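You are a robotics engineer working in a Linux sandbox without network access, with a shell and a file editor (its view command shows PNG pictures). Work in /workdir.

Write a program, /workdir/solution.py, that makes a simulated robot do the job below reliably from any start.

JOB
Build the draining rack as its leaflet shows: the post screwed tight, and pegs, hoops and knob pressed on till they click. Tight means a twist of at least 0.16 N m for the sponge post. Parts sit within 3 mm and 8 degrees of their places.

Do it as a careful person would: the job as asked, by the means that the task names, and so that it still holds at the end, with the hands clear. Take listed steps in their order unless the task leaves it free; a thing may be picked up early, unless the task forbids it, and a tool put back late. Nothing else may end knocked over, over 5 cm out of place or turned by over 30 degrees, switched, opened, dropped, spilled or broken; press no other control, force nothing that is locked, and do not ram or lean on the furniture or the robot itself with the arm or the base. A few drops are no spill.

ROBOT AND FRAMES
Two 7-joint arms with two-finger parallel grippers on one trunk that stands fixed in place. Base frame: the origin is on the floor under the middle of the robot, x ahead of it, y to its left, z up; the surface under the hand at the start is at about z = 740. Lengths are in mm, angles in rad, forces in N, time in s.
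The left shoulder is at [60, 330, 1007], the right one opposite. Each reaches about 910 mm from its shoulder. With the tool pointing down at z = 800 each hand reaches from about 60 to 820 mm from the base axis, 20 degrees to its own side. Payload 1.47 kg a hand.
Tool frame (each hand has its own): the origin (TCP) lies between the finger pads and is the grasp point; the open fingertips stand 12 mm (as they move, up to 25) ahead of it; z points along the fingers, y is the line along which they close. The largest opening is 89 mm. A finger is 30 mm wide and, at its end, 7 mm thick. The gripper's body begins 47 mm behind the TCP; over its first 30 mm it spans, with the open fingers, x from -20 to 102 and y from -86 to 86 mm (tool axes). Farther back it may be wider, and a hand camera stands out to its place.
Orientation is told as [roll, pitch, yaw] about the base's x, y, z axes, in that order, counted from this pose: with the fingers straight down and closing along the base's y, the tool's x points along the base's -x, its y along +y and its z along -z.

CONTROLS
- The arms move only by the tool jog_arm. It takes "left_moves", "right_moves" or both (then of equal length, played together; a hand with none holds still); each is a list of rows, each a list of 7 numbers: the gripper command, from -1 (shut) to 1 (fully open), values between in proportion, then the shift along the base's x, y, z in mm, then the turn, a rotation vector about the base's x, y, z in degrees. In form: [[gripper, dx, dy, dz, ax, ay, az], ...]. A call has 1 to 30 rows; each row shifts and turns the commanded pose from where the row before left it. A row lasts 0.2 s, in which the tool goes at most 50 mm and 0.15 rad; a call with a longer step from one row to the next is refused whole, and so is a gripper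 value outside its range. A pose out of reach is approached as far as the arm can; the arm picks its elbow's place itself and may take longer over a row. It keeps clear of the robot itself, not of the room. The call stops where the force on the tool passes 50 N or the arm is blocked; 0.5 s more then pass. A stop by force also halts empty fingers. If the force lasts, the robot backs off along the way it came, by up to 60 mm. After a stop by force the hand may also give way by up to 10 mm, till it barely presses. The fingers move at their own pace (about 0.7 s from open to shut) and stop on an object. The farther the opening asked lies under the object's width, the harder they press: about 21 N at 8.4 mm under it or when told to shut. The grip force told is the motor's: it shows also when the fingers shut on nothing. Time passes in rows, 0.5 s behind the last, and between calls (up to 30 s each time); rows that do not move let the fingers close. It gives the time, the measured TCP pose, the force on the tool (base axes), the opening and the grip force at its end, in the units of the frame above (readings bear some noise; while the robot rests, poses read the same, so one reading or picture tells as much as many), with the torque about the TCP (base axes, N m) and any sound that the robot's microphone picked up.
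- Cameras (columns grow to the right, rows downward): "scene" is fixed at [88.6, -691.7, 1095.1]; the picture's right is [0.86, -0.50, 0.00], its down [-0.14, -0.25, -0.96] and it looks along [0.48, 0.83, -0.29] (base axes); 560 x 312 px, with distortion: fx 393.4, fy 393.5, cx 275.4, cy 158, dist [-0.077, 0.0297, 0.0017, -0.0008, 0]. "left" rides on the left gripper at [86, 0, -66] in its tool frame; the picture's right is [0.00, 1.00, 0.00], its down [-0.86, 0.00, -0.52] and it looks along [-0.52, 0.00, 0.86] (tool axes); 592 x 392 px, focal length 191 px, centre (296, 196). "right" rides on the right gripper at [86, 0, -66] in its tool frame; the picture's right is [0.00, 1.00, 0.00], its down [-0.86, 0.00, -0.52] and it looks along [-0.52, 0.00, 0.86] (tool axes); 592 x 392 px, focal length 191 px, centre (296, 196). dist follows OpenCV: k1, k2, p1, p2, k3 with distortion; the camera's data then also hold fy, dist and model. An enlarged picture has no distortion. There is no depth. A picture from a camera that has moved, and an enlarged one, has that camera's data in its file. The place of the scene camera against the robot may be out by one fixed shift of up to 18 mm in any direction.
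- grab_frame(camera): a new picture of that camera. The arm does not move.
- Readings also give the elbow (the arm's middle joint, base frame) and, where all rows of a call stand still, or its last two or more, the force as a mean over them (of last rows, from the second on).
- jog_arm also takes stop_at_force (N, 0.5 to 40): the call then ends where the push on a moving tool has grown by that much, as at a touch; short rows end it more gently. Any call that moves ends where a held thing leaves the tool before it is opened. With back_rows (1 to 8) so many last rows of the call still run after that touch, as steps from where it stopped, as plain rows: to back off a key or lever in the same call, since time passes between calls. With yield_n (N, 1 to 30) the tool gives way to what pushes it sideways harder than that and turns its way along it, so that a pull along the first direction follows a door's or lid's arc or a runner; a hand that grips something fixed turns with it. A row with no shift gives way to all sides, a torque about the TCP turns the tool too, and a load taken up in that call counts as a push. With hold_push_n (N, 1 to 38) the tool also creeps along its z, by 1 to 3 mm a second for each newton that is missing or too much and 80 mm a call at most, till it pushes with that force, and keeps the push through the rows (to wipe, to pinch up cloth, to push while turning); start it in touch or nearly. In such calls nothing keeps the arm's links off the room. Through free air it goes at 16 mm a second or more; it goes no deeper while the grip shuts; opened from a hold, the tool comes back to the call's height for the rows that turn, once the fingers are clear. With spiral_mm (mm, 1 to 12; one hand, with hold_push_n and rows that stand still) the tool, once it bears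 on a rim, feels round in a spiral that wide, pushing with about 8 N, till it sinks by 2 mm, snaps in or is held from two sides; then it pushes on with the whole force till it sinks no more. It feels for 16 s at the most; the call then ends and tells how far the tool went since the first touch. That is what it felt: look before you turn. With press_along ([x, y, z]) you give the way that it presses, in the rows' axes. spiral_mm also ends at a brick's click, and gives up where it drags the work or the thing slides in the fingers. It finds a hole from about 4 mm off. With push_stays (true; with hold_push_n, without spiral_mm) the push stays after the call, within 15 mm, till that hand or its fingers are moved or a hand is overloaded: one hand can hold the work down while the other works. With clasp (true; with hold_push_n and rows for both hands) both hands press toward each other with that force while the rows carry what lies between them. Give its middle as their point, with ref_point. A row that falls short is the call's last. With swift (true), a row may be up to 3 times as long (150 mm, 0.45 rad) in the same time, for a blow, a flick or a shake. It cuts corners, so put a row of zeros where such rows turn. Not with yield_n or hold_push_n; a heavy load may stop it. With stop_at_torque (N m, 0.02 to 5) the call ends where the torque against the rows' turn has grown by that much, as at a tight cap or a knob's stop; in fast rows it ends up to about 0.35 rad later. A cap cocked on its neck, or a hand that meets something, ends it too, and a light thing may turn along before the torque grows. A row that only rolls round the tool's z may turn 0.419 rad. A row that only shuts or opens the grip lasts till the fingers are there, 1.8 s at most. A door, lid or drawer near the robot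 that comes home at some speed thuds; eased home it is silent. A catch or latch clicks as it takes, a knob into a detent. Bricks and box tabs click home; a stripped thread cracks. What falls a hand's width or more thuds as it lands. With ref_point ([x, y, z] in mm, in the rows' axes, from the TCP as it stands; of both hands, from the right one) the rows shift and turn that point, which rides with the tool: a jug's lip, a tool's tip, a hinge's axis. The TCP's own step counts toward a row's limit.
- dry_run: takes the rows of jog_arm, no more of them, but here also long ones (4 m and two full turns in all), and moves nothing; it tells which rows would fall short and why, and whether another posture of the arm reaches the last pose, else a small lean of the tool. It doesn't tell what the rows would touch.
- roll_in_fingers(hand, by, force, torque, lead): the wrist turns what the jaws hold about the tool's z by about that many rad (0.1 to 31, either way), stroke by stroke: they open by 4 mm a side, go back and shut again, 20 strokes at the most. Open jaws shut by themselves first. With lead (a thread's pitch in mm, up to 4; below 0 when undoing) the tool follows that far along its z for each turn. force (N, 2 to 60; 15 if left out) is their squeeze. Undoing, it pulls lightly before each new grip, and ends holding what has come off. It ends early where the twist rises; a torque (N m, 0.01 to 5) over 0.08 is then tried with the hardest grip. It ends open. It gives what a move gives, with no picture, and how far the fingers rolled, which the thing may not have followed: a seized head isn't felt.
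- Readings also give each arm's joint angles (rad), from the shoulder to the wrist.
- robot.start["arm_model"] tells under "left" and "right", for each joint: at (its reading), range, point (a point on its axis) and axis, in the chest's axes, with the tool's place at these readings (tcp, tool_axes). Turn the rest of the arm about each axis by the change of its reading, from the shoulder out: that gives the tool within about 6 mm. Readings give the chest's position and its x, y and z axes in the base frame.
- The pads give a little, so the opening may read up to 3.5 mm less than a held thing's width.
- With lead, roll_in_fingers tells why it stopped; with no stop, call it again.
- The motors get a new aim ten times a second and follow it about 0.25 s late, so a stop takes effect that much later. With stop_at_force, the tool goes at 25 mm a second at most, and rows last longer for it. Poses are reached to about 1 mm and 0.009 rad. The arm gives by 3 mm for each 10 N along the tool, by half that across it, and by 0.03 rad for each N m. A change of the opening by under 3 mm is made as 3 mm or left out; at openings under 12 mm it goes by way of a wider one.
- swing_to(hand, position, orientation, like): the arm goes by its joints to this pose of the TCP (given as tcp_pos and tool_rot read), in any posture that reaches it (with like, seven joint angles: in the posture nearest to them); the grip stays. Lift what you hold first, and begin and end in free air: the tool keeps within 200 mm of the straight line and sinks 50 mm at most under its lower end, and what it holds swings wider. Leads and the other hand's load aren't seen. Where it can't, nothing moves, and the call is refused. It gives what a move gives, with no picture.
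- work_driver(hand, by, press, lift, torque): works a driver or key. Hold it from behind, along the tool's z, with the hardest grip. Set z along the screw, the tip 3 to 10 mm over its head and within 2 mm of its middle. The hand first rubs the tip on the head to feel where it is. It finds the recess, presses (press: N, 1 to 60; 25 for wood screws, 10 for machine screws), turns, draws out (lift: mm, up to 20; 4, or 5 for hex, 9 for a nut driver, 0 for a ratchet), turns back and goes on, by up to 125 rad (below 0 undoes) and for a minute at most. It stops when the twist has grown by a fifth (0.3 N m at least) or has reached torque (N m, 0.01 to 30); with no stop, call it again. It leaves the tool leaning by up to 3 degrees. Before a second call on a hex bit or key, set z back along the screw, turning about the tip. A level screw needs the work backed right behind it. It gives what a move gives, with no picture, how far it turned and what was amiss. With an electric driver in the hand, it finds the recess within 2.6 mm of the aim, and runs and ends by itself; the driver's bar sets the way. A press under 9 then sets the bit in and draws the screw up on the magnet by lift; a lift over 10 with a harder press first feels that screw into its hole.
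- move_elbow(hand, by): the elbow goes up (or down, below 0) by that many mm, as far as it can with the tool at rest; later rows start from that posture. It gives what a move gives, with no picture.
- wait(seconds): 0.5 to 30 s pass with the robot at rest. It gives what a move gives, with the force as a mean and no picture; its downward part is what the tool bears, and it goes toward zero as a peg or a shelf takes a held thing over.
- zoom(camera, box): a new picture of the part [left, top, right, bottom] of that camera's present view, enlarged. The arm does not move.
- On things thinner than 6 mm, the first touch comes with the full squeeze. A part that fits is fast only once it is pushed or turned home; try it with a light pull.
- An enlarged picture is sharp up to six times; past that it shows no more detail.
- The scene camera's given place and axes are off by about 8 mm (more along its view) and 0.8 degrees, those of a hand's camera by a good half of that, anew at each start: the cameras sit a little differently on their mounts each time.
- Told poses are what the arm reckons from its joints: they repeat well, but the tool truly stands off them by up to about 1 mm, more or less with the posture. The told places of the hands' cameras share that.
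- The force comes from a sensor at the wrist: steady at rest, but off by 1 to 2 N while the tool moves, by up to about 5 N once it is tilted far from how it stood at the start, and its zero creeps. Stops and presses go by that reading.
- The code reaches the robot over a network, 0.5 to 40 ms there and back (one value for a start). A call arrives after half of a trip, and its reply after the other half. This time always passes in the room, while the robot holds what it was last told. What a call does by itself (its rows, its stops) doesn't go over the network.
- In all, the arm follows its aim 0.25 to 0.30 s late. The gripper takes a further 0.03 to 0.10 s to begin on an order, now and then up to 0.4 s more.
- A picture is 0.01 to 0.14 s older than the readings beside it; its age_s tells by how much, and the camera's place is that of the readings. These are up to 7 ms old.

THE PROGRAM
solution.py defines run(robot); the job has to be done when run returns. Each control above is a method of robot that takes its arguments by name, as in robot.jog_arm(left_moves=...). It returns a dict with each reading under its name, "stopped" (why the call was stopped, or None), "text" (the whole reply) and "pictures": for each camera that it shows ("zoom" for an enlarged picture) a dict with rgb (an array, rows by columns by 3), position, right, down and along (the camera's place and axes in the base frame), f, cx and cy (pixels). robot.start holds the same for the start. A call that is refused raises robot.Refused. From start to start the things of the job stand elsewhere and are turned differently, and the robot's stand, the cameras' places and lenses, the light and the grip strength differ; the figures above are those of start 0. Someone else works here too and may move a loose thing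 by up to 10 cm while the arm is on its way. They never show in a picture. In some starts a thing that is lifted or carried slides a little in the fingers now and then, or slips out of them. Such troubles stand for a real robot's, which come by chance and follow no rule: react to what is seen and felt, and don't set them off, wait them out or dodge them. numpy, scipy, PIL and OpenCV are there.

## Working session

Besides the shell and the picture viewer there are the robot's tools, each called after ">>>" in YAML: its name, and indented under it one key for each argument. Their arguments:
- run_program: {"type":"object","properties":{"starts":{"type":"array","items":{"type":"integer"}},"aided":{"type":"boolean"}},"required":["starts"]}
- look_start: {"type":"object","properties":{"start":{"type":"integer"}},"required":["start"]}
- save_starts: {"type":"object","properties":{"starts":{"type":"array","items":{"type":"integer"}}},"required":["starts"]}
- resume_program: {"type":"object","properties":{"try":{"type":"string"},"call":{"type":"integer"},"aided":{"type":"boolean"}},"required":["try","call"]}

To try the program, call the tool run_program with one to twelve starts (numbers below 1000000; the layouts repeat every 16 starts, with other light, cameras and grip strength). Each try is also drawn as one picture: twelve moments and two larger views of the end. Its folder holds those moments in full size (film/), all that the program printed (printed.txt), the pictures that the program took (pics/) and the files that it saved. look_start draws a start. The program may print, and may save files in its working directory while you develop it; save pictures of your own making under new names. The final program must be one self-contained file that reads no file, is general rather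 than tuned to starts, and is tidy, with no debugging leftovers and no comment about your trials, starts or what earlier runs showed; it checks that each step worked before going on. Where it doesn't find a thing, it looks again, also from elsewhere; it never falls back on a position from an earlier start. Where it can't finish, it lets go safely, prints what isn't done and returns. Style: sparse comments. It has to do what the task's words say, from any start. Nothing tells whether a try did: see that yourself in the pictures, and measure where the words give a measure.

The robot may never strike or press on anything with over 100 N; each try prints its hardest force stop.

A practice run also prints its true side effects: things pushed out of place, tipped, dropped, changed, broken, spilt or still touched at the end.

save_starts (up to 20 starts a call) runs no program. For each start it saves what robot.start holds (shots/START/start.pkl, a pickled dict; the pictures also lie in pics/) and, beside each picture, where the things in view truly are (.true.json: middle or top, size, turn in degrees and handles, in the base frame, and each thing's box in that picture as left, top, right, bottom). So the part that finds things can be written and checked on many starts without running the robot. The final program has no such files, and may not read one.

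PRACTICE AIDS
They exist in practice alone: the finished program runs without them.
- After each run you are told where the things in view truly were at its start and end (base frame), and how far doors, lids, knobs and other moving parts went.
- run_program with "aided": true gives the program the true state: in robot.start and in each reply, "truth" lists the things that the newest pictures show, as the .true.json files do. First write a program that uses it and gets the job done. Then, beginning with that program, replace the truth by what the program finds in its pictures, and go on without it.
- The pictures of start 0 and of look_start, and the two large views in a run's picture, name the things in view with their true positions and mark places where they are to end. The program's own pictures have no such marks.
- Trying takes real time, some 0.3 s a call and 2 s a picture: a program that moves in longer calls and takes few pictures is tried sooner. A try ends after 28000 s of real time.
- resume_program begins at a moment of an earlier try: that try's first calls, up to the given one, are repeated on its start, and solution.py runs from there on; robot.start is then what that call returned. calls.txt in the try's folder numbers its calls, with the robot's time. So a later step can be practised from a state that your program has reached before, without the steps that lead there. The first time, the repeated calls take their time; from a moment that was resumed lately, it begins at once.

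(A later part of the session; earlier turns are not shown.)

View /tmp/m.png

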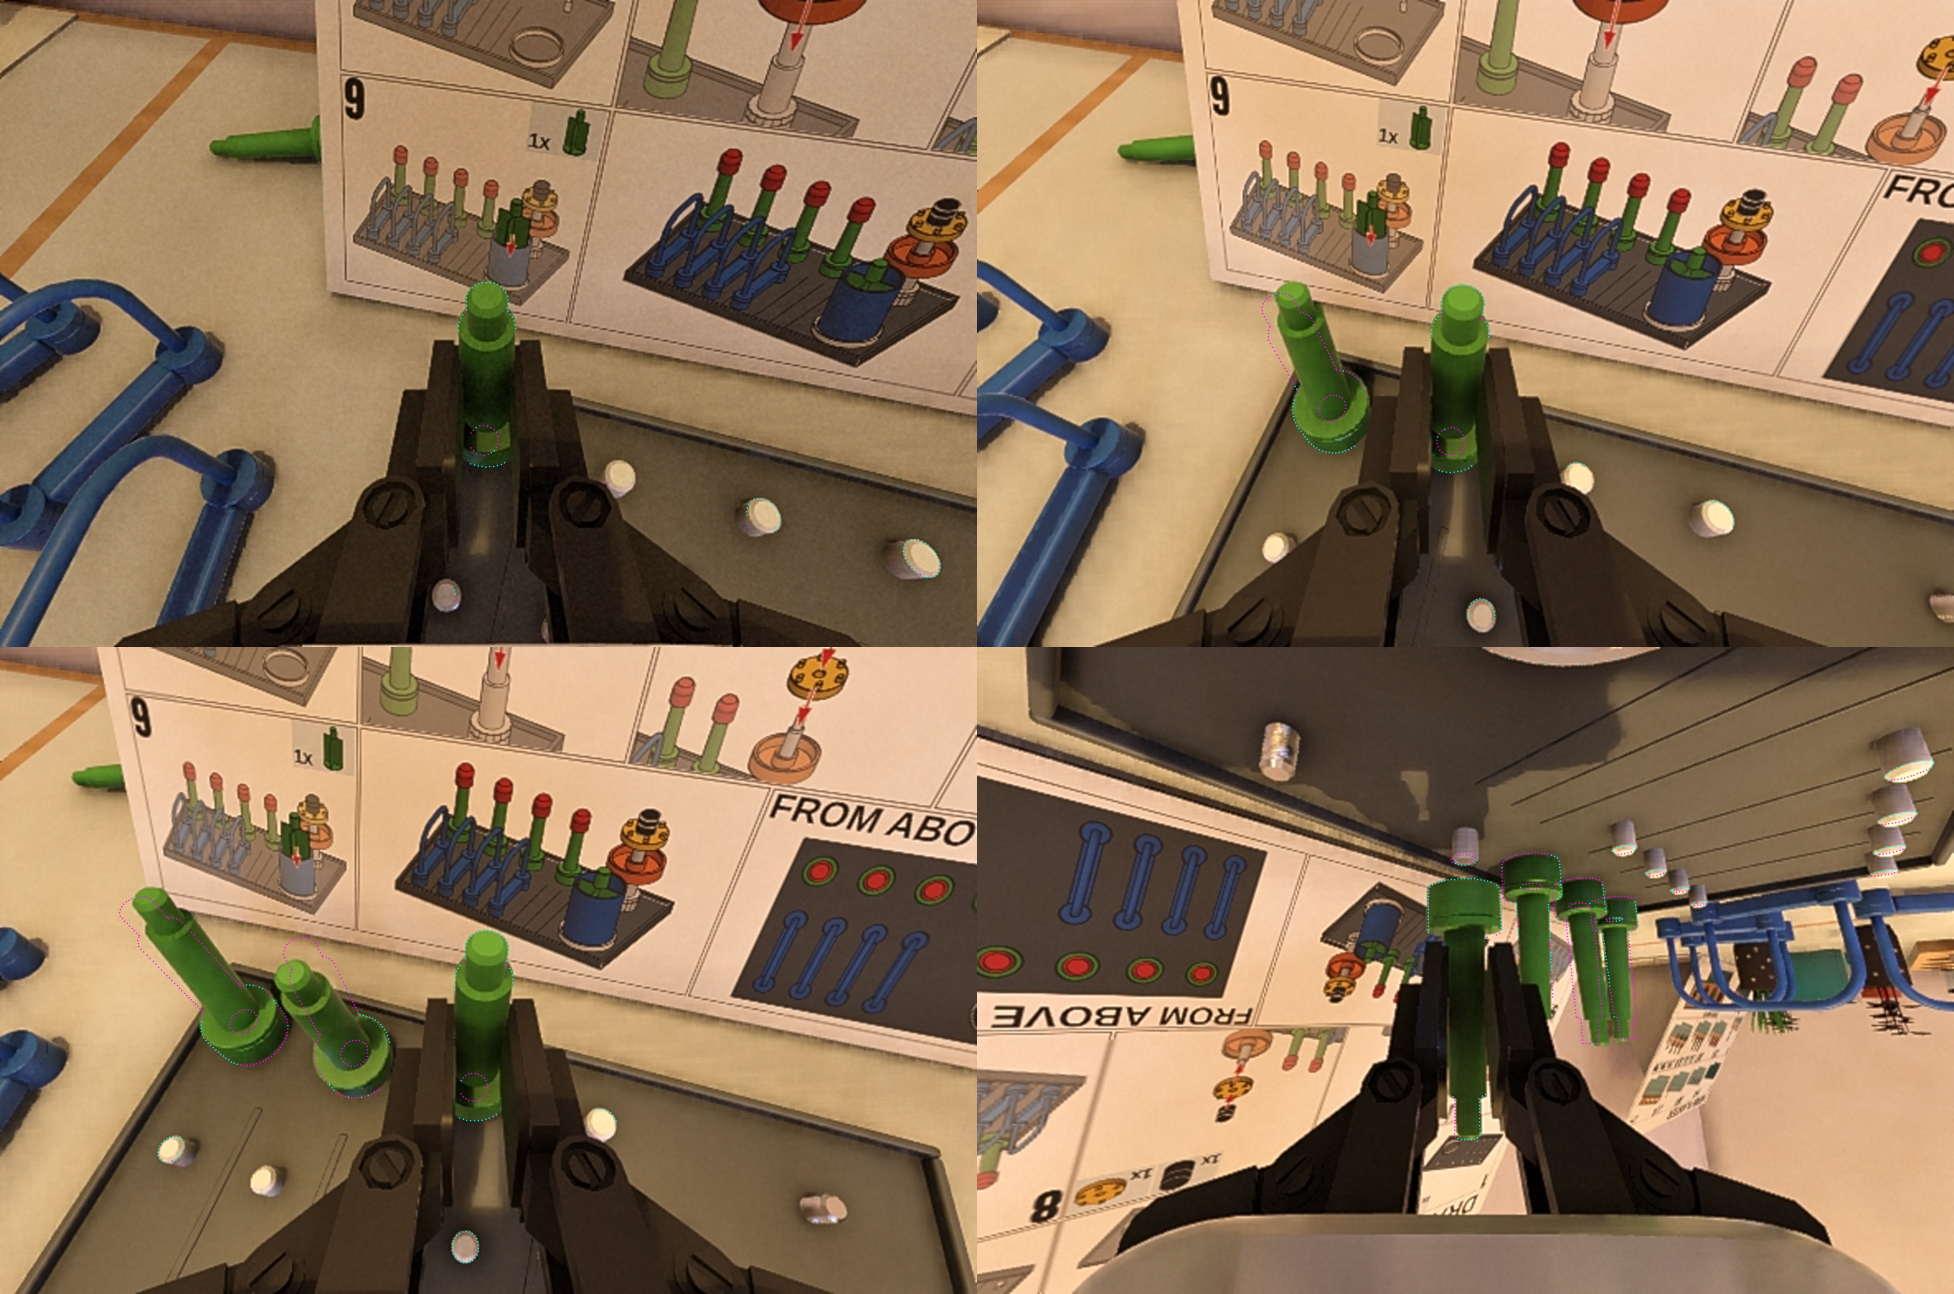

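```bash
cd /workdir && for r in 17 18 20; do echo == $r; grep -v -e sight_part -e ' insert' -e 'stop_at_f=7 .*w [0-9.]*  $' -e candidates runs/018_start$r/log.txt | sed -n '3,$p' | cut -c1-150 | sed 's/row \([0-9]*\) (.* hand): //; s/it sank and bears again.*/SANK/' | head -$([ $r = 17 ] && echo 60 || echo 52); done
```

```text
== 17
[19 19] STEP 0 cup peg
[19 19] MOVE cup peg [381.6 245.3 754.4] right lean 65+ skew 0 cost 3.6 final
[24 38]     grip 0 13.6 26.1 [372.9 252.1 771.6] [ 0.1 -0.2  0. ]
[27 45]    sight_load q 0.84/0.85 [-1.2  0.1 -0.1] [-0.1 -0.7 -0. ]
[27 45]    sight_rack q 0.89 n 68 [-0.1  0.7 -0.2  0.1]
[30 48]     r 11 stop_at_f=5 [674.3  89.1 808.2] F [-0.2 -0.1  0.8] w 13.6 TOUCH 
[31 61]     r 10 hold_push=8 spiral_mm=4 [672.8  90.1 799.8] F [0.7 0.5 0.2] w 13.6 SANK
[32 64]     r 16 stop_at_f=24 [674.2  90.5 797.5] F [-1.4 -1.3  1.5] w 14.0 TOUCH snap
[33 65]     grip 27 27.6 0.0 [675.   91.1 797.3] [-0.1 -0.1 -0.1]
[36 67]    sight_rack q 0.68 n 153 [-0.1  0.3  0.1 -0. ]
[36 67]    sits q 0.65 n 106 [0.1 0.1 0.3]
[36 67] STEP 1 cup peg
[36 67] MOVE cup peg [458.5 197.3 754.4] right lean 45- skew 0 cost 3.5 final
[41 77]     grip 0 13.6 25.4 [466.  182.5 769.7] [-0.2  0.3  0.1]
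[44 83]    sight_load q 0.82/0.82 [ 0.9 -0.  -0.5] [-0.1 -0.6 -0. ]
[44 83]    sight_rack q 0.71 n 275 [-0.  -0.6 -0.1  0.1]
[47 87]     r 11 stop_at_f=5 [672.9  48.9 811. ] F [ 0.9  0.8 -2.8] w 13.6 TOUCH 
[48 104]     r 10 hold_push=8 spiral_mm=4 [672.   48.7 803.4] F [-2.5 -0.9  7.7] w 13.6  snap
[49 105]     grip 27 27.6 0.0 [672.   48.7 803.4] [-0.1 -0.1  0. ]
[52 108]    sight_rack q 0.73 n 531 [ 0.1  0.4 -0.2 -0.1]
[52 108]    sits q 0.90 n 193 [ 0.3 -0.1  0.7]
[52 108] STEP 2 cup peg
[52 108] MOVE cup peg [593.1 490.9 754.4] left lean 125+ skew 0 cost 7.9 [502.3 160.3 755.5]
[58 127]     grip 0 26.8 25.5 [564.  492.7 781.3] [ 0.5  0.  -0.1]
[58 127]  put_down
[60 136] PRINT cup peg: the left hand did not get through (it fell short)
[60 136]  set_aside
[60 136]  put_down
[62 138]    sight_load q 0.96/0.96 [2.6 0.3 0.2] [-0.2  1.7  0. ]
[64 141]     l 11 stop_at_f=3 [455.4 226.6 783.7] F [0.3 0.2 0.6] w 25.2 TOUCH 
[65 142]     grip 41 41.2 0.1 [455.4 226.6 783.7] [0.1 0.1 0.1]
[66 142] MOVE cup peg [424.  226.  754.4] left lean 45- skew 0 cost 4.6 final
[71 154]     grip 0 13.6 25.7 [409.6 227.1 769.9] [0.4 0.4 0. ]
[72 156] PRINT cup peg: the left hand did not get through (it fell short)
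[72 156]  set_aside
[72 156]  put_down
[73 157] PRINT cup peg: the left hand did not get through (it fell short)
[73 157]  set_aside
[73 157]  put_down
[74 158] PRINT cup peg: the left hand did not get through (it fell short)
[74 158]  set_aside
[74 158]  put_down
[75 159] PRINT cup peg: the left hand did not get through (it fell short)
[75 159]  set_aside
[75 159]  put_down
[76 160] PRINT cup peg: the left hand did not get through (it fell short)
[76 160] PRINT Stopped: the cup peg could not be fitted. Not done: cup peg, cup peg, peg tip, peg tip, peg tip, peg tip, plate hoop, plate hoop, plate
[76 160]  set_aside
[76 160]  put_down
[77 160] PRINT While letting go: the left hand did not get through (it fell short)
[77 160]  set_aside
[77 160]  put_down
[78 161] PRINT While letting go: the left hand did not get through (it fell short)
[78 161]  set_aside
[78 161]  put_down
[79 162] PRINT While letting go: the left hand did not get through (it fell short)
== 18
[19 20] STEP 0 cup peg
[19 20] MOVE cup peg [454.4 267.8 754.4] left lean 65+ skew 0 cost 3.6 final
[24 37]     grip 0 13.5 28.1 [442.6 255.8 771.3] [ 0.1  0.1 -0.4]
[27 44]    sight_load q 0.81/0.83 [ 1.3 -0.1 -0.2] [ 0.1 -1.2  0. ]
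[27 44]    sight_rack q 0.00 n 0 [0. 0. 0. 0.]
[27 44]  find_rack
[33 50]    sight_rack q 0.90 n 164 [ 0.8  0.1 -0.5  0.2]
[33 50]    sight_rack q 0.87 n 147 [-1.6  0.7 -0.3  0. ]
[33 50]    sight_rack q 0.85 n 196 [ 1.4 -0.7  0.  -0. ]
[36 54]    sight_load q 0.86/0.86 [ 0.2 -0.  -0.3] [0.1 0.1 0. ]
[36 54]    sight_rack q 0.80 n 16 [-1.8  0.6  0.  -0. ]
[39 57]     l 11 stop_at_f=5 [718.2  -6.  808.2] F [0.5 0.  0.5] w 13.5 TOUCH 
[40 74]     l 10 hold_push=8 spiral_mm=4 [713.3  -9.8 800.6] F [ 4.  -0.3  6.2] w 13.5  
[41 78]     l 16 stop_at_f=24 [715.2  -9.5 791.6] F [-0.1  0.4  2. ] w 13.5 TOUCH snap
[42 79]     grip 27 27.5 0.1 [715.7  -9.3 790.5] [-0.1 -0.4 -0.3]
[45 82]    sight_rack q 0.73 n 160 [ 0.5 -0.  -0.1  0.2]
[45 82]    sits q 0.67 n 118 [0.1 0.1 0.1]
[45 82] STEP 1 cup peg
[45 82] MOVE cup peg [529.2   7.8 754.4] left lean 65+ skew 0 cost 3.3 final
[50 91]     grip 0 13.5 27.7 [518.3  -2.4 771.3] [ 0.2 -0.1 -0.1]
[53 98]    sight_load q 0.82/0.83 [ 1.7 -0.3 -0.3] [ 0.2 -1.6  0. ]
[53 98]    sight_rack q 0.35 n 129 [-0.4 -0.6  0.1 -0.5]
[53 98]  find_rack
[59 104]    sight_rack q 0.77 n 232 [ 1.2 -0.8 -0.1 -0.2]
[59 104]    sight_rack q 0.78 n 181 [-0.2  0.3  0.2  0. ]
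[59 104]    sight_rack q 0.79 n 266 [ 0.1 -0.8 -0.2 -0.1]
[62 108]    sight_load q 0.84/0.86 [-0.   0.  -0.2] [ 0.1  0.5 -0. ]
[62 108]    sight_rack q 0.52 n 170 [-1.3  0.4 -0.   0. ]
[65 112]     l 11 stop_at_f=5 [717.3 -46.3 807.4] F [ 0.8 -0.1  0.9] w 13.5 TOUCH 
[66 129]     l 10 hold_push=8 spiral_mm=4 [722.1 -44.1 799.9] F [ 0.  -3.8  6. ] w 13.5  
[67 132]     l 16 stop_at_f=24 [723.8 -44.1 795.4] F [-3.4  2.   2.6] w 14.0 TOUCH 
[68 134]     grip 27 26.8 0.1 [723.3 -44.1 795.3] [-0.2  0.  -0.1]
[71 137]    sight_rack q 0.41 n 165 [0.5 0.6 0.  0.1]
[71 137]    sits q 0.37 n 111 [0.4 0.4 0.5]
[71 137]  press
[74 145]    sight_rack q 0.68 n 252 [-0.5 -0.1 -0.   0.3]
[76 151]     r 26 stop_at_f=34 [743.6 -37.  863.3] F [ 0.1 -0.4  1.3] w 0.0 TOUCH snap
[79 153]    sight_rack q 0.74 n 236 [ 0.6  0.1  0.1 -0.1]
[79 153]    sits q 0.81 n 53 [0.2 0.1 0.1]
[79 153] STEP 2 cup peg
[79 153] MOVE cup peg [ 530.5 -136.5  754.4] right lean 45- skew 0 cost 3.9 final
[84 162]     grip 0 13.5 27.7 [ 546.2 -152.6  770.5] [ 0.5 -1.3  4.4]
[88 172]    sight_load q 0.53/0.53 [ 1.6  0.2 -1.9] [ 0.1  0.5 -0. ]
[88 172]    sight_rack q 0.35 n 185 [ 0.9  1.1 -0.1 -0.3]
[91 176]     r 11 stop_at_f=5 [ 738.2 -110.   812.4] F [1.9 0.4 1.9] w 13.5 TOUCH 
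[92 193]     r 10 hold_push=8 spiral_mm=4 [ 741.3 -110.1  805.3] F [-2.4  3.2  8.9] w 13.5  
[93 196]     r 16 stop_at_f=24 [ 740.4 -109.3  793.5] F [-1.9 -1.6  4.1] w 14.0 TOUCH snap
[94 198]     grip 27 26.8 0.0 [ 740.2 -109.3  793.4] [ 1.7 -0.3  1.6]
[97 200]    sight_rack q 0.52 n 452 [-0.1  0.9 -0.  -0.5]
[97 200]    sits q 0.59 n 139 [0.2 0.2 1. ]
[97 200] STEP 3 cup peg
[97 200] MOVE cup peg [532.4 229.6 754.4] left lean 75+ skew 0 cost 5.8 final
== 20
[19 20] STEP 0 cup peg
[19 20] MOVE cup peg [448.1 166.9 754.4] left lean 65+ skew 0 cost 3.8 final
[24 35]     grip 0 13.6 27.9 [458.2 156.7 771.4] [-0.4  0.4  0.3]
[27 40]    sight_load q 0.87/0.87 [ 0.8 -0.1 -0.2] [ 0.1 -0.9  0. ]
[27 40]    sight_rack q 0.88 n 84 [-1.6 -1.9 -0.3 -0.1]
[30 44]     l 11 stop_at_f=5 [696.8 161.1 806.9] F [-1.  -1.1  1.1] w 13.6 TOUCH 
[31 60]     l 10 hold_push=8 spiral_mm=4 [695.4 159.4 796.9] F [-3.4 -0.9  2. ] w 13.6 SANK
[32 61]     grip 27 27.6 0.0 [696.8 159.3 797. ] [-0.8 -1.   0.1]
[35 63]    sight_rack q 0.68 n 177 [ 1.2  0.4 -0.1 -0.3]
[35 63]    sits q 0.66 n 111 [ 0.1 -0.1  0.2]
[35 63] STEP 1 cup peg
[35 63] MOVE cup peg [560.6 311.  754.4] left lean 55+ skew 0 cost 5.8 final
[40 73]     grip 0 13.6 27.7 [573.5 323.9 770.8] [0.3 0.3 0.1]
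[43 79]    sight_load q 0.91/0.91 [ 1.4 -0.1  0. ] [ 0.1 -0.8  0. ]
[43 79]    sight_rack q 0.69 n 173 [-0.7 -0.1 -0.3  0.1]
[46 82]     l 11 stop_at_f=5 [696.4 114.8 809.5] F [-0.2 -0.8  1.7] w 13.6 TOUCH 
[47 100]     l 10 hold_push=8 spiral_mm=4 [693.3 111.6 801.3] F [2.1 4.  7.1] w 14.0  
[48 103]     l 16 stop_at_f=24 [695.5 113.9 793.3] F [-2.1  0.6  2.3] w 14.0 TOUCH snap
[49 104]     grip 27 27.6 0.0 [696.2 113.5 793.2] [-0.5 -0.6  0.2]
[52 106]    sight_rack q 0.69 n 215 [ 0.6  0.2 -0.2 -0.1]
[52 106]    sits q 0.80 n 101 [ 0.1 -0.2  0.2]
[52 106] STEP 2 cup peg
[52 106] MOVE cup peg [493.1 443.1 754.4] left lean 75+ skew 0 cost 4.7 final
[57 114]     grip 0 13.6 28.2 [495.5 429.2 769.5] [0.1 0.2 0.5]
[60 120]    sight_load q 0.93/0.93 [ 0.5 -0.  -0.1] [-0.  -0.9  0. ]
[60 120]    sight_rack q 0.50 n 271 [0.1 0.7 0.1 0.1]
[63 123]     l 11 stop_at_f=5 [700.1  64.6 810.2] F [-0.8 -0.7  0.3] w 13.6 TOUCH 
[64 136]     l 10 hold_push=8 spiral_mm=4 [701.3  65.  800. ] F [-1.7 -0.4  0.6] w 14.0 SANK
[65 137]     grip 27 27.6 0.0 [701.3  65.  800. ] [-1.  -0.7  0.5]
[68 140]    sight_rack q 0.68 n 318 [-0.1  0.1 -0.  -0.1]
[68 140]    sits q 0.76 n 127 [0.2 0.3 0.5]
[68 140] STEP 3 cup peg
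[68 140] MOVE cup peg [545.3 394.8 754.4] left lean 110+ skew 0 cost 5.7 [576.  278.  755.5]
[73 150]     grip 0 13.6 28.0 [548.9 402.  770.4] [-0.3 -0.2  0.4]
[73 150]  put_down
[75 151]    sight_load q 0.80/0.85 [ 0.2  0.1 -0.8] [-0.  -1.1 -0. ]
[77 154]     l 11 stop_at_f=3 [575.5 324.2 770.6] F [-0.5  0.   0.8] w 13.6 TOUCH 
[78 156]     grip 27 27.2 0.1 [575.5 324.2 770.6] [-0.1 -0.1  0.5]
[79 157] MOVE cup peg [576.  318.  754.4] left lean 65+ skew 0 cost 3.2 final
[84 163]     grip 0 13.6 28.1 [575.8 329.3 770.7] [ 0.  -0.6  0.6]
[87 168]    sight_load q 0.91/0.91 [ 0.8 -0.  -0.2] [-0.  -1.4  0. ]
[87 168]    sight_rack q 0.56 n 373 [-0.2  0.4 -0.1  0.1]
[90 172]     l 11 stop_at_f=5 [698.7  17.6 808.7] F [-1.2 -0.6  1.4] w 13.6 TOUCH 
[91 187]     l 10 hold_push=8 spiral_mm=4 [697.1  18.2 799.5] F [2.3 0.  0.1] w 13.6 SANK
[92 188]     grip 27 27.6 0.1 [696.3  17.5 799.5] [-1.1 -1.   0.9]
[95 191]    sight_rack q 0.68 n 461 [0.4 0.2 0.1 0.1]
[95 191]    sits q 0.60 n 111 [ 0.  -0.   0.1]
[95 191] STEP 4 peg tip
[95 191] MOVE peg tip [540.8 122.4 750.2] left lean 15+ skew 0 cost 3.0 final
[100 199]     grip 0 15.9 27.9 [538.9 125.5 771.4] [-0.6 -0.4  0.7]
[103 202]    sight_load q 0.36/0.82 [-5.6 -0.  -9. ] [ 0.  -0.9 -0. ]
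[103 202]    sight_rack q 0.70 n 231 [-1.   0.1 -1.   0. ]
```

```bash
cd /workdir && cat build.sh && wc -l src/*.py && cat src/a_math.py src/b_shapes.py src/c_arm.py
```

```text
#!/bin/bash
# ./build.sh [dev files...]: joins the sources (and any dev files) into solution.py
cd /workdir; python3 - "$@" <<'P'
import sys,glob
parts=[open(f).read().strip('\n') for f in sorted(glob.glob('src/[a-z]_*.py'))+sys.argv[1:]]
s='\n\n\n'.join(parts)+'\n'; compile(s,'solution.py','exec'); open('solution.py','w').write(s); print(s.count('\n'),'lines')
P
   87 src/a_math.py
  152 src/b_shapes.py
  182 src/c_arm.py
  159 src/d_vision.py
  274 src/e_find.py
   77 src/f_terrain.py
  168 src/g_plan.py
  497 src/h_job.py
 1596 total
"""Builds the draining rack. Lengths are in mm; poses are 4x4 matrices in the robot's base frame."""
from dataclasses import dataclass, replace
from functools import lru_cache

import cv2
import numpy as np
from scipy.spatial import ConvexHull
from scipy.spatial.transform import Rotation

TABLE = 740.0
X, Y, Z = np.eye(3)
DOWN = np.diag([-1.0, 1.0, -1.0])
inv = np.linalg.inv
norm = np.linalg.norm


class Trouble(Exception):
    """A step did not work out."""


# ---------------------------------------------------------------- poses

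def frame(rotation, position):
    rotation = np.asarray(rotation, float)
    pose = np.zeros(rotation.shape[:-2] + (4, 4))
    pose[..., :3, :3], pose[..., :3, 3], pose[..., 3, 3] = rotation, position, 1
    return pose


def shift(x=0.0, y=0.0, z=0.0):
    return frame(np.eye(3), (x, y, z))


def spin(vector):
    return Rotation.from_rotvec(vector).as_matrix()


def turn(axis, degrees):
    return frame(spin(np.multiply.outer(np.radians(degrees), axis)), 0)


def about(point, degrees):
    """A turn about the upright line through a point."""
    centre = frame(np.broadcast_to(np.eye(3), np.shape(point) + (3,)), point)
    return centre @ turn(Z, degrees) @ inv(centre)


def nudge(six):
    return frame(spin(six[3:]), six[:3])


def apply(pose, points):
    return points @ np.swapaxes(pose[..., :3, :3], -1, -2) + (pose[..., None, :3, 3] if np.ndim(points) > 1 else pose[..., :3, 3])


def unit(vector):
    return vector / np.maximum(norm(vector, axis=-1, keepdims=True), 1e-9)


def turn_between(a, b):
    return Rotation.from_matrix(b[..., :3, :3] @ np.swapaxes(a[..., :3, :3], -1, -2)).as_rotvec()


def angle_between(a, b):
    return np.degrees(np.arccos(np.clip(np.sum(a * b, -1), -1, 1)))


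def wrap(angle, period=2 * np.pi):
    return (angle + period / 2) % period - period / 2


def split(pose):
    """A tool pose as position, lean from straight down (two numbers) and twist."""
    along = pose[..., :3, 2]
    axis = np.cross(-Z, along)
    lean = unit(axis) * np.arctan2(norm(axis, axis=-1), -along[..., 2])[..., None]
    rest = spin(-lean) @ pose[..., :3, :3] @ DOWN
    twist = np.arctan2(rest[..., 1, 0], rest[..., 0, 0])
    return np.concatenate([pose[..., :3, 3], lean[..., :2], twist[..., None]], -1)


def join(six):
    flat = np.reshape(six, (-1, 6))
    rotation = spin(flat[:, 3:] * [1, 1, 0]) @ spin(flat[:, 3:] * Z) @ DOWN
    return frame(rotation, flat[:, :3]).reshape(np.shape(six)[:-1] + (4, 4))


# ---------------------------------------------------------------- shapes: lists of convex solids, each given by its corners

def lathe(bottom, top, radius, top_radius=None, x=0.0, y=0.0, sides=36):
    angles = np.arange(sides) * 2 * np.pi / sides
    ring = np.c_[np.cos(angles), np.sin(angles), np.zeros(sides)] * (1 + (np.pi / sides) ** 2 / 3)
    return np.vstack([ring * radius + (x, y, bottom), ring * (top_radius or radius) + (x, y, top)])


def box(xs, ys, zs):
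    return np.array([(x, y, z) for x in xs for y in ys for z in zs], float)


def rod(start, end, radius):
    along = unit(np.subtract(end, start, dtype=float))
    across = unit(np.cross(along, X if abs(along[0]) < 0.9 else Y))
    pose = frame(np.array([across, np.cross(along, across), along]).T, start)
    return apply(pose, lathe(0, norm(np.subtract(end, start)), radius, sides=20))


def placed(pose, solids):
    return [apply(pose, solid) for solid in solids]


def fingertip(opening):
    return np.sqrt(55 ** 2 - (35.47 - (89 - opening) / 2) ** 2) - 30.04


def finger_solids(opening):
    tip, inner = fingertip(opening) - 0.55, opening / 2 + 0.4
    pad = [(side * (12.85 + 2.7 * np.cos(a)), z + way * 2.7 * np.sin(a))
           for side in (-1, 1) for way, z in ((1, tip - 2.7), (-1, tip - 36.3)) for a in np.linspace(0, np.pi / 2, 4)]
    return ([np.array([(x, side * y, z) for x, z in pad for y in (inner, inner + 6.6)]) for side in (-1, 1)]
            + [box((-7.6, 7.6), (side * (inner + 2), side * (inner + 13.4)), (tip - 36, tip - 11)) for side in (-1, 1)])


def gripper_solids(opening):
    tip, inner = fingertip(opening), opening / 2
    solids = finger_solids(opening) + [np.vstack([box((-22, 22), (-51, 51), [-42]), box((-37, 37), (-51, 51), (-85, -150))])]
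    for side in (-1, 1):
        solids.append(np.vstack([box((-18, 18), (side * (inner + 3), side * (inner + 25)), [tip - 42]),
                                 box((-18, 18), (side * 15, side * (inner + 46)), (tip - 66, tip - 86))]))
    return solids


WRIST = [box((78, 106), (-14, 14), (-94, -62)), rod((92, 0, -78), (37, 0, -122), 8), box((-56, -33), (-20, 20), (-117, -80)),
         lathe(-290, -150, 46, sides=16)]

PEG_STUDS = [(x, 57) for x in (-118, -72, -26, 20)]
HOOP_STUDS = [(x, -25) for x in (-118, -84, -50, -16)]
POST_STUD, RING = (94, 51), (94, -37)
FLOOR = 12.0
TRAY = box((-139, 139), (-81, 81), (0, 16))
STUD_TOPS = ([lathe(23.3, 23.4, 5, None, x, y, 24) for x, y in PEG_STUDS]
             + [lathe(21.9, 22, 4, None, x, y + side, 24) for x, y in HOOP_STUDS for side in (-35, 35)])
RING_TOP = [lathe(21.1, 21.2, 33.5, None, *RING, 60)]
RELIEF = ([box((-139, 139), (-81, 81), (0, FLOOR))] + STUD_TOPS + RING_TOP + [lathe(FLOOR, 26, 6, None, *POST_STUD)]
          + [box((side * 135, side * 139), (-81, 81), (0, 16)) for side in (-1, 1)]
          + [box((-139, 139), (side * 77, side * 81), (0, 16)) for side in (-1, 1)])
LEAFLET_LEAN = np.radians(29)


def hoop_solids():
    arch = [(0, 13 + 22 * np.cos(a), 52.7 + 22 * np.sin(a)) for a in np.linspace(0, np.pi / 2, 5)]
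    line = [(0, 35, 15), *arch, *[(0, -y, z) for _, y, z in arch[::-1]], (0, -35, 15)]
    return ([lathe(0, 15.5, 9.2, y=y) for y in (-35, 35)] + [box((-5.5, 5.5), (-35, 35), (3, 14))]
            + [rod(a, b, 2.8) for a, b in zip(line, line[1:])])


def six_pins():
    return [lathe(9.3, 14.3, 2.6, None, 19.2 * np.cos(a), 19.2 * np.sin(a), 16) for a in np.arange(6) * np.pi / 3]


def vanes(bottom, top):
    return [box((-24.5, 24.5), (-1, 1), (bottom, top)), box((-1, 1), (-24.5, 24.5), (bottom, top))]


@dataclass(eq=False)
class Kind:
    """A kind of part. Its frame lies in the middle of its underside, z up as it is fitted."""
    name: str
    colour: str
    solids: list
    tilts: tuple            # how it can rest on the table: degrees about its y axis, the usual way first
    folds: int = 0          # how many turns about z look alike; 0 if it is round
    marks: list = None      # details that show its turn
    mouth: tuple = None     # height and radius of the opening that tells its ends apart

    @property
    def height(self):
        return np.vstack(self.solids)[:, 2].max()

    @property
    def overturn(self):
        return shift(z=self.height) @ turn(Y, 180)

    def rest(self, tilt):
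        corners = apply(turn(Y, tilt), np.vstack(self.solids))
        return shift(-(corners[:, 0].min() + corners[:, 0].max()) / 2, 0, TABLE - corners[:, 2].min()) @ turn(Y, tilt)

    def turns(self, tilt, step):
        if tilt % 180:
            return np.arange(0, 360, step)
        return np.arange(0, 360 / self.folds, step) if self.folds else np.zeros(1)


BASE = Kind("base", "grey", [TRAY], (0,), 2)
PEG = Kind("cup peg", "green", [lathe(0, 16, 13.4), lathe(16, 70, 7.4, 6.1), lathe(70, 82, 4)], (97.7, 0))
TIP = Kind("peg tip", "red", [lathe(0, 16.7, 9.4), lathe(16.7, 20.5, 9.4, 7.2)], (0, 90, 180), mouth=(0, 4.4))
HOOP = Kind("plate hoop", "blue", hoop_solids(), (0, 95.6), 2)
POST = Kind("sponge post", "steel", [lathe(0, 17, 15), lathe(17, 50, 9), lathe(50, 91, 6.4), lathe(91, 111.5, 3.8)], (96.9, 0))
DISH = Kind("sponge dish", "orange", [lathe(0, 15, 30, sides=60)], (0, 90, 180), mouth=(15, 27))
HANGER = Kind("brush hanger", "yellow", [lathe(0, 9.3, 23.4, sides=60), *six_pins()], (0, 90, 180), 6, six_pins())
KNOB = Kind("knob", "black", [lathe(0, 20, 10.5)], (0, 90, 180), mouth=(0, 4.2))
BEAKER = Kind("cutlery beaker", "blue", [lathe(0, 80, 29, sides=60)], (0, 90, 180), mouth=(80, 26.5))
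DIVIDER = Kind("cutlery divider", "green", [lathe(0, 3, 25, sides=60), *vanes(3, 75), lathe(75, 96, 7.75)], (0, 90), 4, vanes(74, 75))
LEAFLET = Kind("leaflet", "white", [box((z * np.tan(LEAFLET_LEAN) - 4, 190), (-212, 212), (0, z + 12)) for z in range(0, 250, 12)], (0,))
KIT = {BEAKER: 1, DIVIDER: 1, HOOP: 4, PEG: 4, TIP: 4, DISH: 1, HANGER: 1, KNOB: 1, POST: 1}


@dataclass(eq=False)
class Seat:
    """A part's place on the base."""
    kind: Kind
    pose: np.ndarray
    entry: float            # how far above its place the part meets the rack
    click: bool = False


STEPS = ([Seat(PEG, shift(x, y, FLOOR), 11.5, True) for x, y in PEG_STUDS]
         + [Seat(TIP, shift(x, y, 82), 12) for x, y in PEG_STUDS]
         + [Seat(HOOP, shift(x, y, FLOOR), 10, True) for x, y in HOOP_STUDS]
         + [Seat(POST, shift(*POST_STUD, FLOOR), 12), Seat(DISH, shift(*POST_STUD, 62), 62),
            Seat(HANGER, shift(*POST_STUD, 104), 20), Seat(KNOB, shift(*POST_STUD, 113), 11, True),
            Seat(BEAKER, shift(*RING, FLOOR), 9.2), Seat(DIVIDER, shift(*RING, 16), 76)])


@dataclass(eq=False)
class Part:
    kind: Kind
    pose: np.ndarray
    astray: bool = False    # it rests on or against something, not on the bare table

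    @property
    def solids(self):
        return placed(self.pose, self.kind.solids)

    @property
    def middle(self):
        corners = np.vstack(self.solids)
        return (corners.min(0) + corners.max(0)) / 2


# ---------------------------------------------------------------- the arms

ROW_SHIFT, ROW_TURN, ROW_ROLL = 46.0, 0.14, 0.4
STRETCH = 647.0
LENS = frame(np.array([[0, 1, 0], [-0.85574, 0, -0.5174], [-0.5174, 0, 0.85574]]).T, (86, 0, -66))


def duration(change):
    """How many rows a change of position, lean and twist takes."""
    return np.maximum(norm(change[..., :3], axis=-1) / ROW_SHIFT, 1.1 * norm(change[..., 3:], axis=-1) / ROW_TURN)


def paced(way, slowness=1.0):
    """Poses along a way, one row apart."""
    way = np.array(way)
    clock = np.r_[0, np.cumsum(duration(np.diff(way, axis=0)) * slowness + 1e-6)]
    ticks = np.linspace(0, clock[-1], int(clock[-1] + 0.98) + 1)
    return join(np.stack([np.interp(ticks, clock, column) for column in way.T], 1))


class Arm:
    def __init__(self, robot, readings, side):
        self.robot, self.readings, self.side = robot, readings, side
        self.outward = 1 if side == "left" else -1
        model = robot.start["arm_model"][side]
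        chest = frame(np.array(readings["chest axes"]).T, readings["chest position"])
        self.zero, self.limits = np.array(model["at"]), np.array(model["range"])
        self.pivots = apply(chest, np.array(model["point"]))
        self.axes = unit(np.array(model["axis"]) @ chest[:3, :3].T)
        self.tool = chest @ frame(np.array(model["tool_axes"]).T, model["tcp"])
        self.asked = 89.0
        self.lens = robot.start["pictures"][side]
        self.stand, self.mount, self.drift = np.eye(4), np.eye(4), np.eye(4)
        self.white = np.full(3, 200.0)
        self.heard = ""

    def read(self, name):
        return np.array(self.readings[f"{self.side}_{name}"], float)

    @property
    def told(self):
        return frame(Rotation.from_euler("xyz", self.read("tool_rot")).as_matrix() @ DOWN, self.read("tcp_pos"))

    @property
    def pose(self):
        told = self.told
        return self.stand @ frame(self.drift[:3, :3] @ told[:3, :3], self.drift[:3, 3] + told[:3, 3])

    @property
    def opening(self):
        return float(self.read("grip_width"))

    @property
    def roll(self):
        return self.read("joint angles")[6] * self.outward

    def wrist(self, poses):
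        flange, along = apply(poses, -247 * Z), poses[..., :3, 2]
        inward = self.pivots[0] - flange
        return flange + 76 * unit(inward - along * np.sum(inward * along, -1, keepdims=True))

    def forward(self, joints):
        """Tool pose, joint axes and joint places for a batch of joint angles."""
        chain, axes, pivots = np.tile(np.eye(4), (len(joints), 1, 1)), [], []
        for axis, pivot, angle in zip(self.axes, self.pivots, (joints - self.zero).T):
            axes.append(chain[:, :3, :3] @ axis)
            pivots.append(apply(chain, pivot))
            rotation = spin(np.outer(angle, axis))
            chain = chain @ frame(rotation, pivot - rotation @ pivot)
        return chain @ self.tool, np.stack(axes, 1), np.stack(pivots, 1)

    def follow(self, paths, joints):
        """Joint angles at the ends of a batch of paths, and the least room (rad) left to a joint's limit."""
        joints = np.broadcast_to(joints, (len(paths), 7)).copy()
        room = np.full(len(paths), np.inf)
        for step in range(paths.shape[1]):
            goal = paths[:, step]
            for _ in range(3):
                pose, axes, pivots = self.forward(joints)
                error = np.hstack([(goal - pose)[:, :3, 3] / 300, turn_between(pose, goal)])
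                jacobian = np.dstack([np.cross(axes, pose[:, None, :3, 3] - pivots) / 300, axes])
                gain = jacobian.transpose(0, 2, 1) @ jacobian + 1e-3 * np.eye(6)
                joints += np.clip((jacobian @ np.linalg.solve(gain, error[..., None]))[..., 0], -0.5, 0.5)
            left = np.minimum(joints - self.limits[:, 0], self.limits[:, 1] - joints).min(1)
            stretch = (STRETCH - norm(pivots[:, 4] - pivots[:, 0], axis=1)) / 60
            room = np.minimum(room, np.where(norm(error, axis=1) > 0.02, -1, np.minimum(left, stretch)))
        return joints, room

    def course(self, goals):
        """Where the tool is and its change to some goal poses, twisting the way round that the last joint allows."""
        start = split(self.pose)
        change = split(goals) - start
        bearings = [np.arctan2(*(apply(pose, -150 * Z) - self.pivots[0])[..., 1::-1].T) for pose in (self.pose, goals)]
        roll = self.roll + bearings[0] - bearings[1]
        change[..., 5] = wrap(roll + change[..., 5]) - roll
        return start, change

    def strain(self, goals):
        """A cost for coming down on each goal from above; infinite where the joints don't allow it."""
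        start, change = self.course(shift(z=110) @ goals)
        paths = join(start + change[:, None] * np.linspace(0, 1, 9)[1:, None])
        joints, _ = self.follow(paths[:, :-1], self.read("joint angles"))
        _, room = self.follow(np.stack([paths[:, -1], shift(z=55) @ goals, goals], 1), joints)
        return np.where(room > 0.08, 3 * np.maximum(0.4 - room, 0) + 0.06 * abs(change[:, 5]), np.inf)

    def line(self, goal, rows=1):
        start, change = self.course(goal)
        return join(start + change * np.linspace(0, 1, max(rows, int(duration(change)) + 1) + 1)[:, None])

    def rows(self, path):
        if len(path) < 2:
            return []
        steps = np.hstack([np.diff(path[:, :3, 3], axis=0), np.degrees(turn_between(path[:-1], path[1:]))])
        return [[self.asked / 44.5 - 1, *step] for step in steps.tolist()]

    def rolls(self, to):
        """Rows that only roll the wrist, until its last joint stands at this angle."""
        count = int(abs(to - self.roll) / ROW_ROLL) + 1
        return self.rows(self.pose @ turn(Z, np.degrees(np.linspace(0, self.roll - to, count + 1))))

    def call(self, name, **arguments):
        try:
            reply = getattr(self.robot, name)(**arguments)
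        except self.robot.Refused as refusal:
            raise Trouble(f"{name} was refused: {refusal}") from None
        self.readings.update(reply)
        self.heard += str(reply.get("heard") or "")
        return reply

    def jog(self, rows, **options):
        """Plays rows and tells why they were stopped, if they were."""
        for first in range(0, len(rows), 30):
            stopped = self.call("jog_arm", **{f"{self.side}_moves": rows[first:first + 30]}, **options)["stopped"]
            if stopped:
                return stopped
        return None

    def move(self, goal, rows=1, **options):
        return self.jog(self.rows(self.line(goal, rows)), **options)

    def grip(self, opening):
        self.asked = float(np.clip(opening, 0, 89))
        self.move(self.pose)

    def lower(self, by, force, step=2.0):
        """Goes straight down until the push has grown by this force; tells whether it has."""
        goal = shift(z=-by) @ self.pose
        touched = self.move(goal, int(by / step) + 1, stop_at_force=force)
        short = (self.pose - goal)[2, 3]
        if not touched and short > 3:       # the arm's aim now lies below the tool
            self.move(shift(z=short) @ self.pose)
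        return bool(touched)

    def twist(self, point):
        """The torque (N m) that the hand feels about the upright line through a point."""
        self.call("wait", seconds=0.5)
        return self.read("ft_torque")[2] + np.cross(self.pose[:3, 3] - point, self.read("contact_force"))[2] / 1000

    def look(self, points=None, margin=0):
        """A picture from this hand; given some points, an enlarged one of them and of what lies within a margin of them."""
        if points is None:
            view = View(self, self.call("grab_frame", camera=self.side)["pictures"][self.side])
        else:
            seen, size = apply(inv(self.pose @ LENS @ self.mount), points), np.array(self.lens["rgb"].shape[1::-1])
            scale = self.lens["f"] / np.maximum(seen[:, 2:], 40)
            low, high = ((seen[:, :2] - margin) * scale).min(0), ((seen[:, :2] + margin) * scale).max(0)
            half = size / 2 * np.clip(((high - low) / size).max(), 0.3, 1)
            centre = np.clip((low + high + size) / 2, half, size - half)
            view = View(self, self.call("zoom", camera=self.side, box=np.r_[centre - half, centre + half].tolist())["pictures"]["zoom"])
        tool, told = view.told @ inv(LENS), self.told
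        self.drift = frame(tool[:3, :3] @ told[:3, :3].T, (tool - told)[:3, 3])
        return view


def move_both(arms, goals):
    count = max(len(arm.line(goal)) - 1 for arm, goal in zip(arms, goals))
    rows = {f"{arm.side}_moves": arm.rows(arm.line(goal, count)) for arm, goal in zip(arms, goals)}
    for first in range(0, count, 30):
        if arms[0].call("jog_arm", **{name: moves[first:first + 30] for name, moves in rows.items()})["stopped"]:
            return
```

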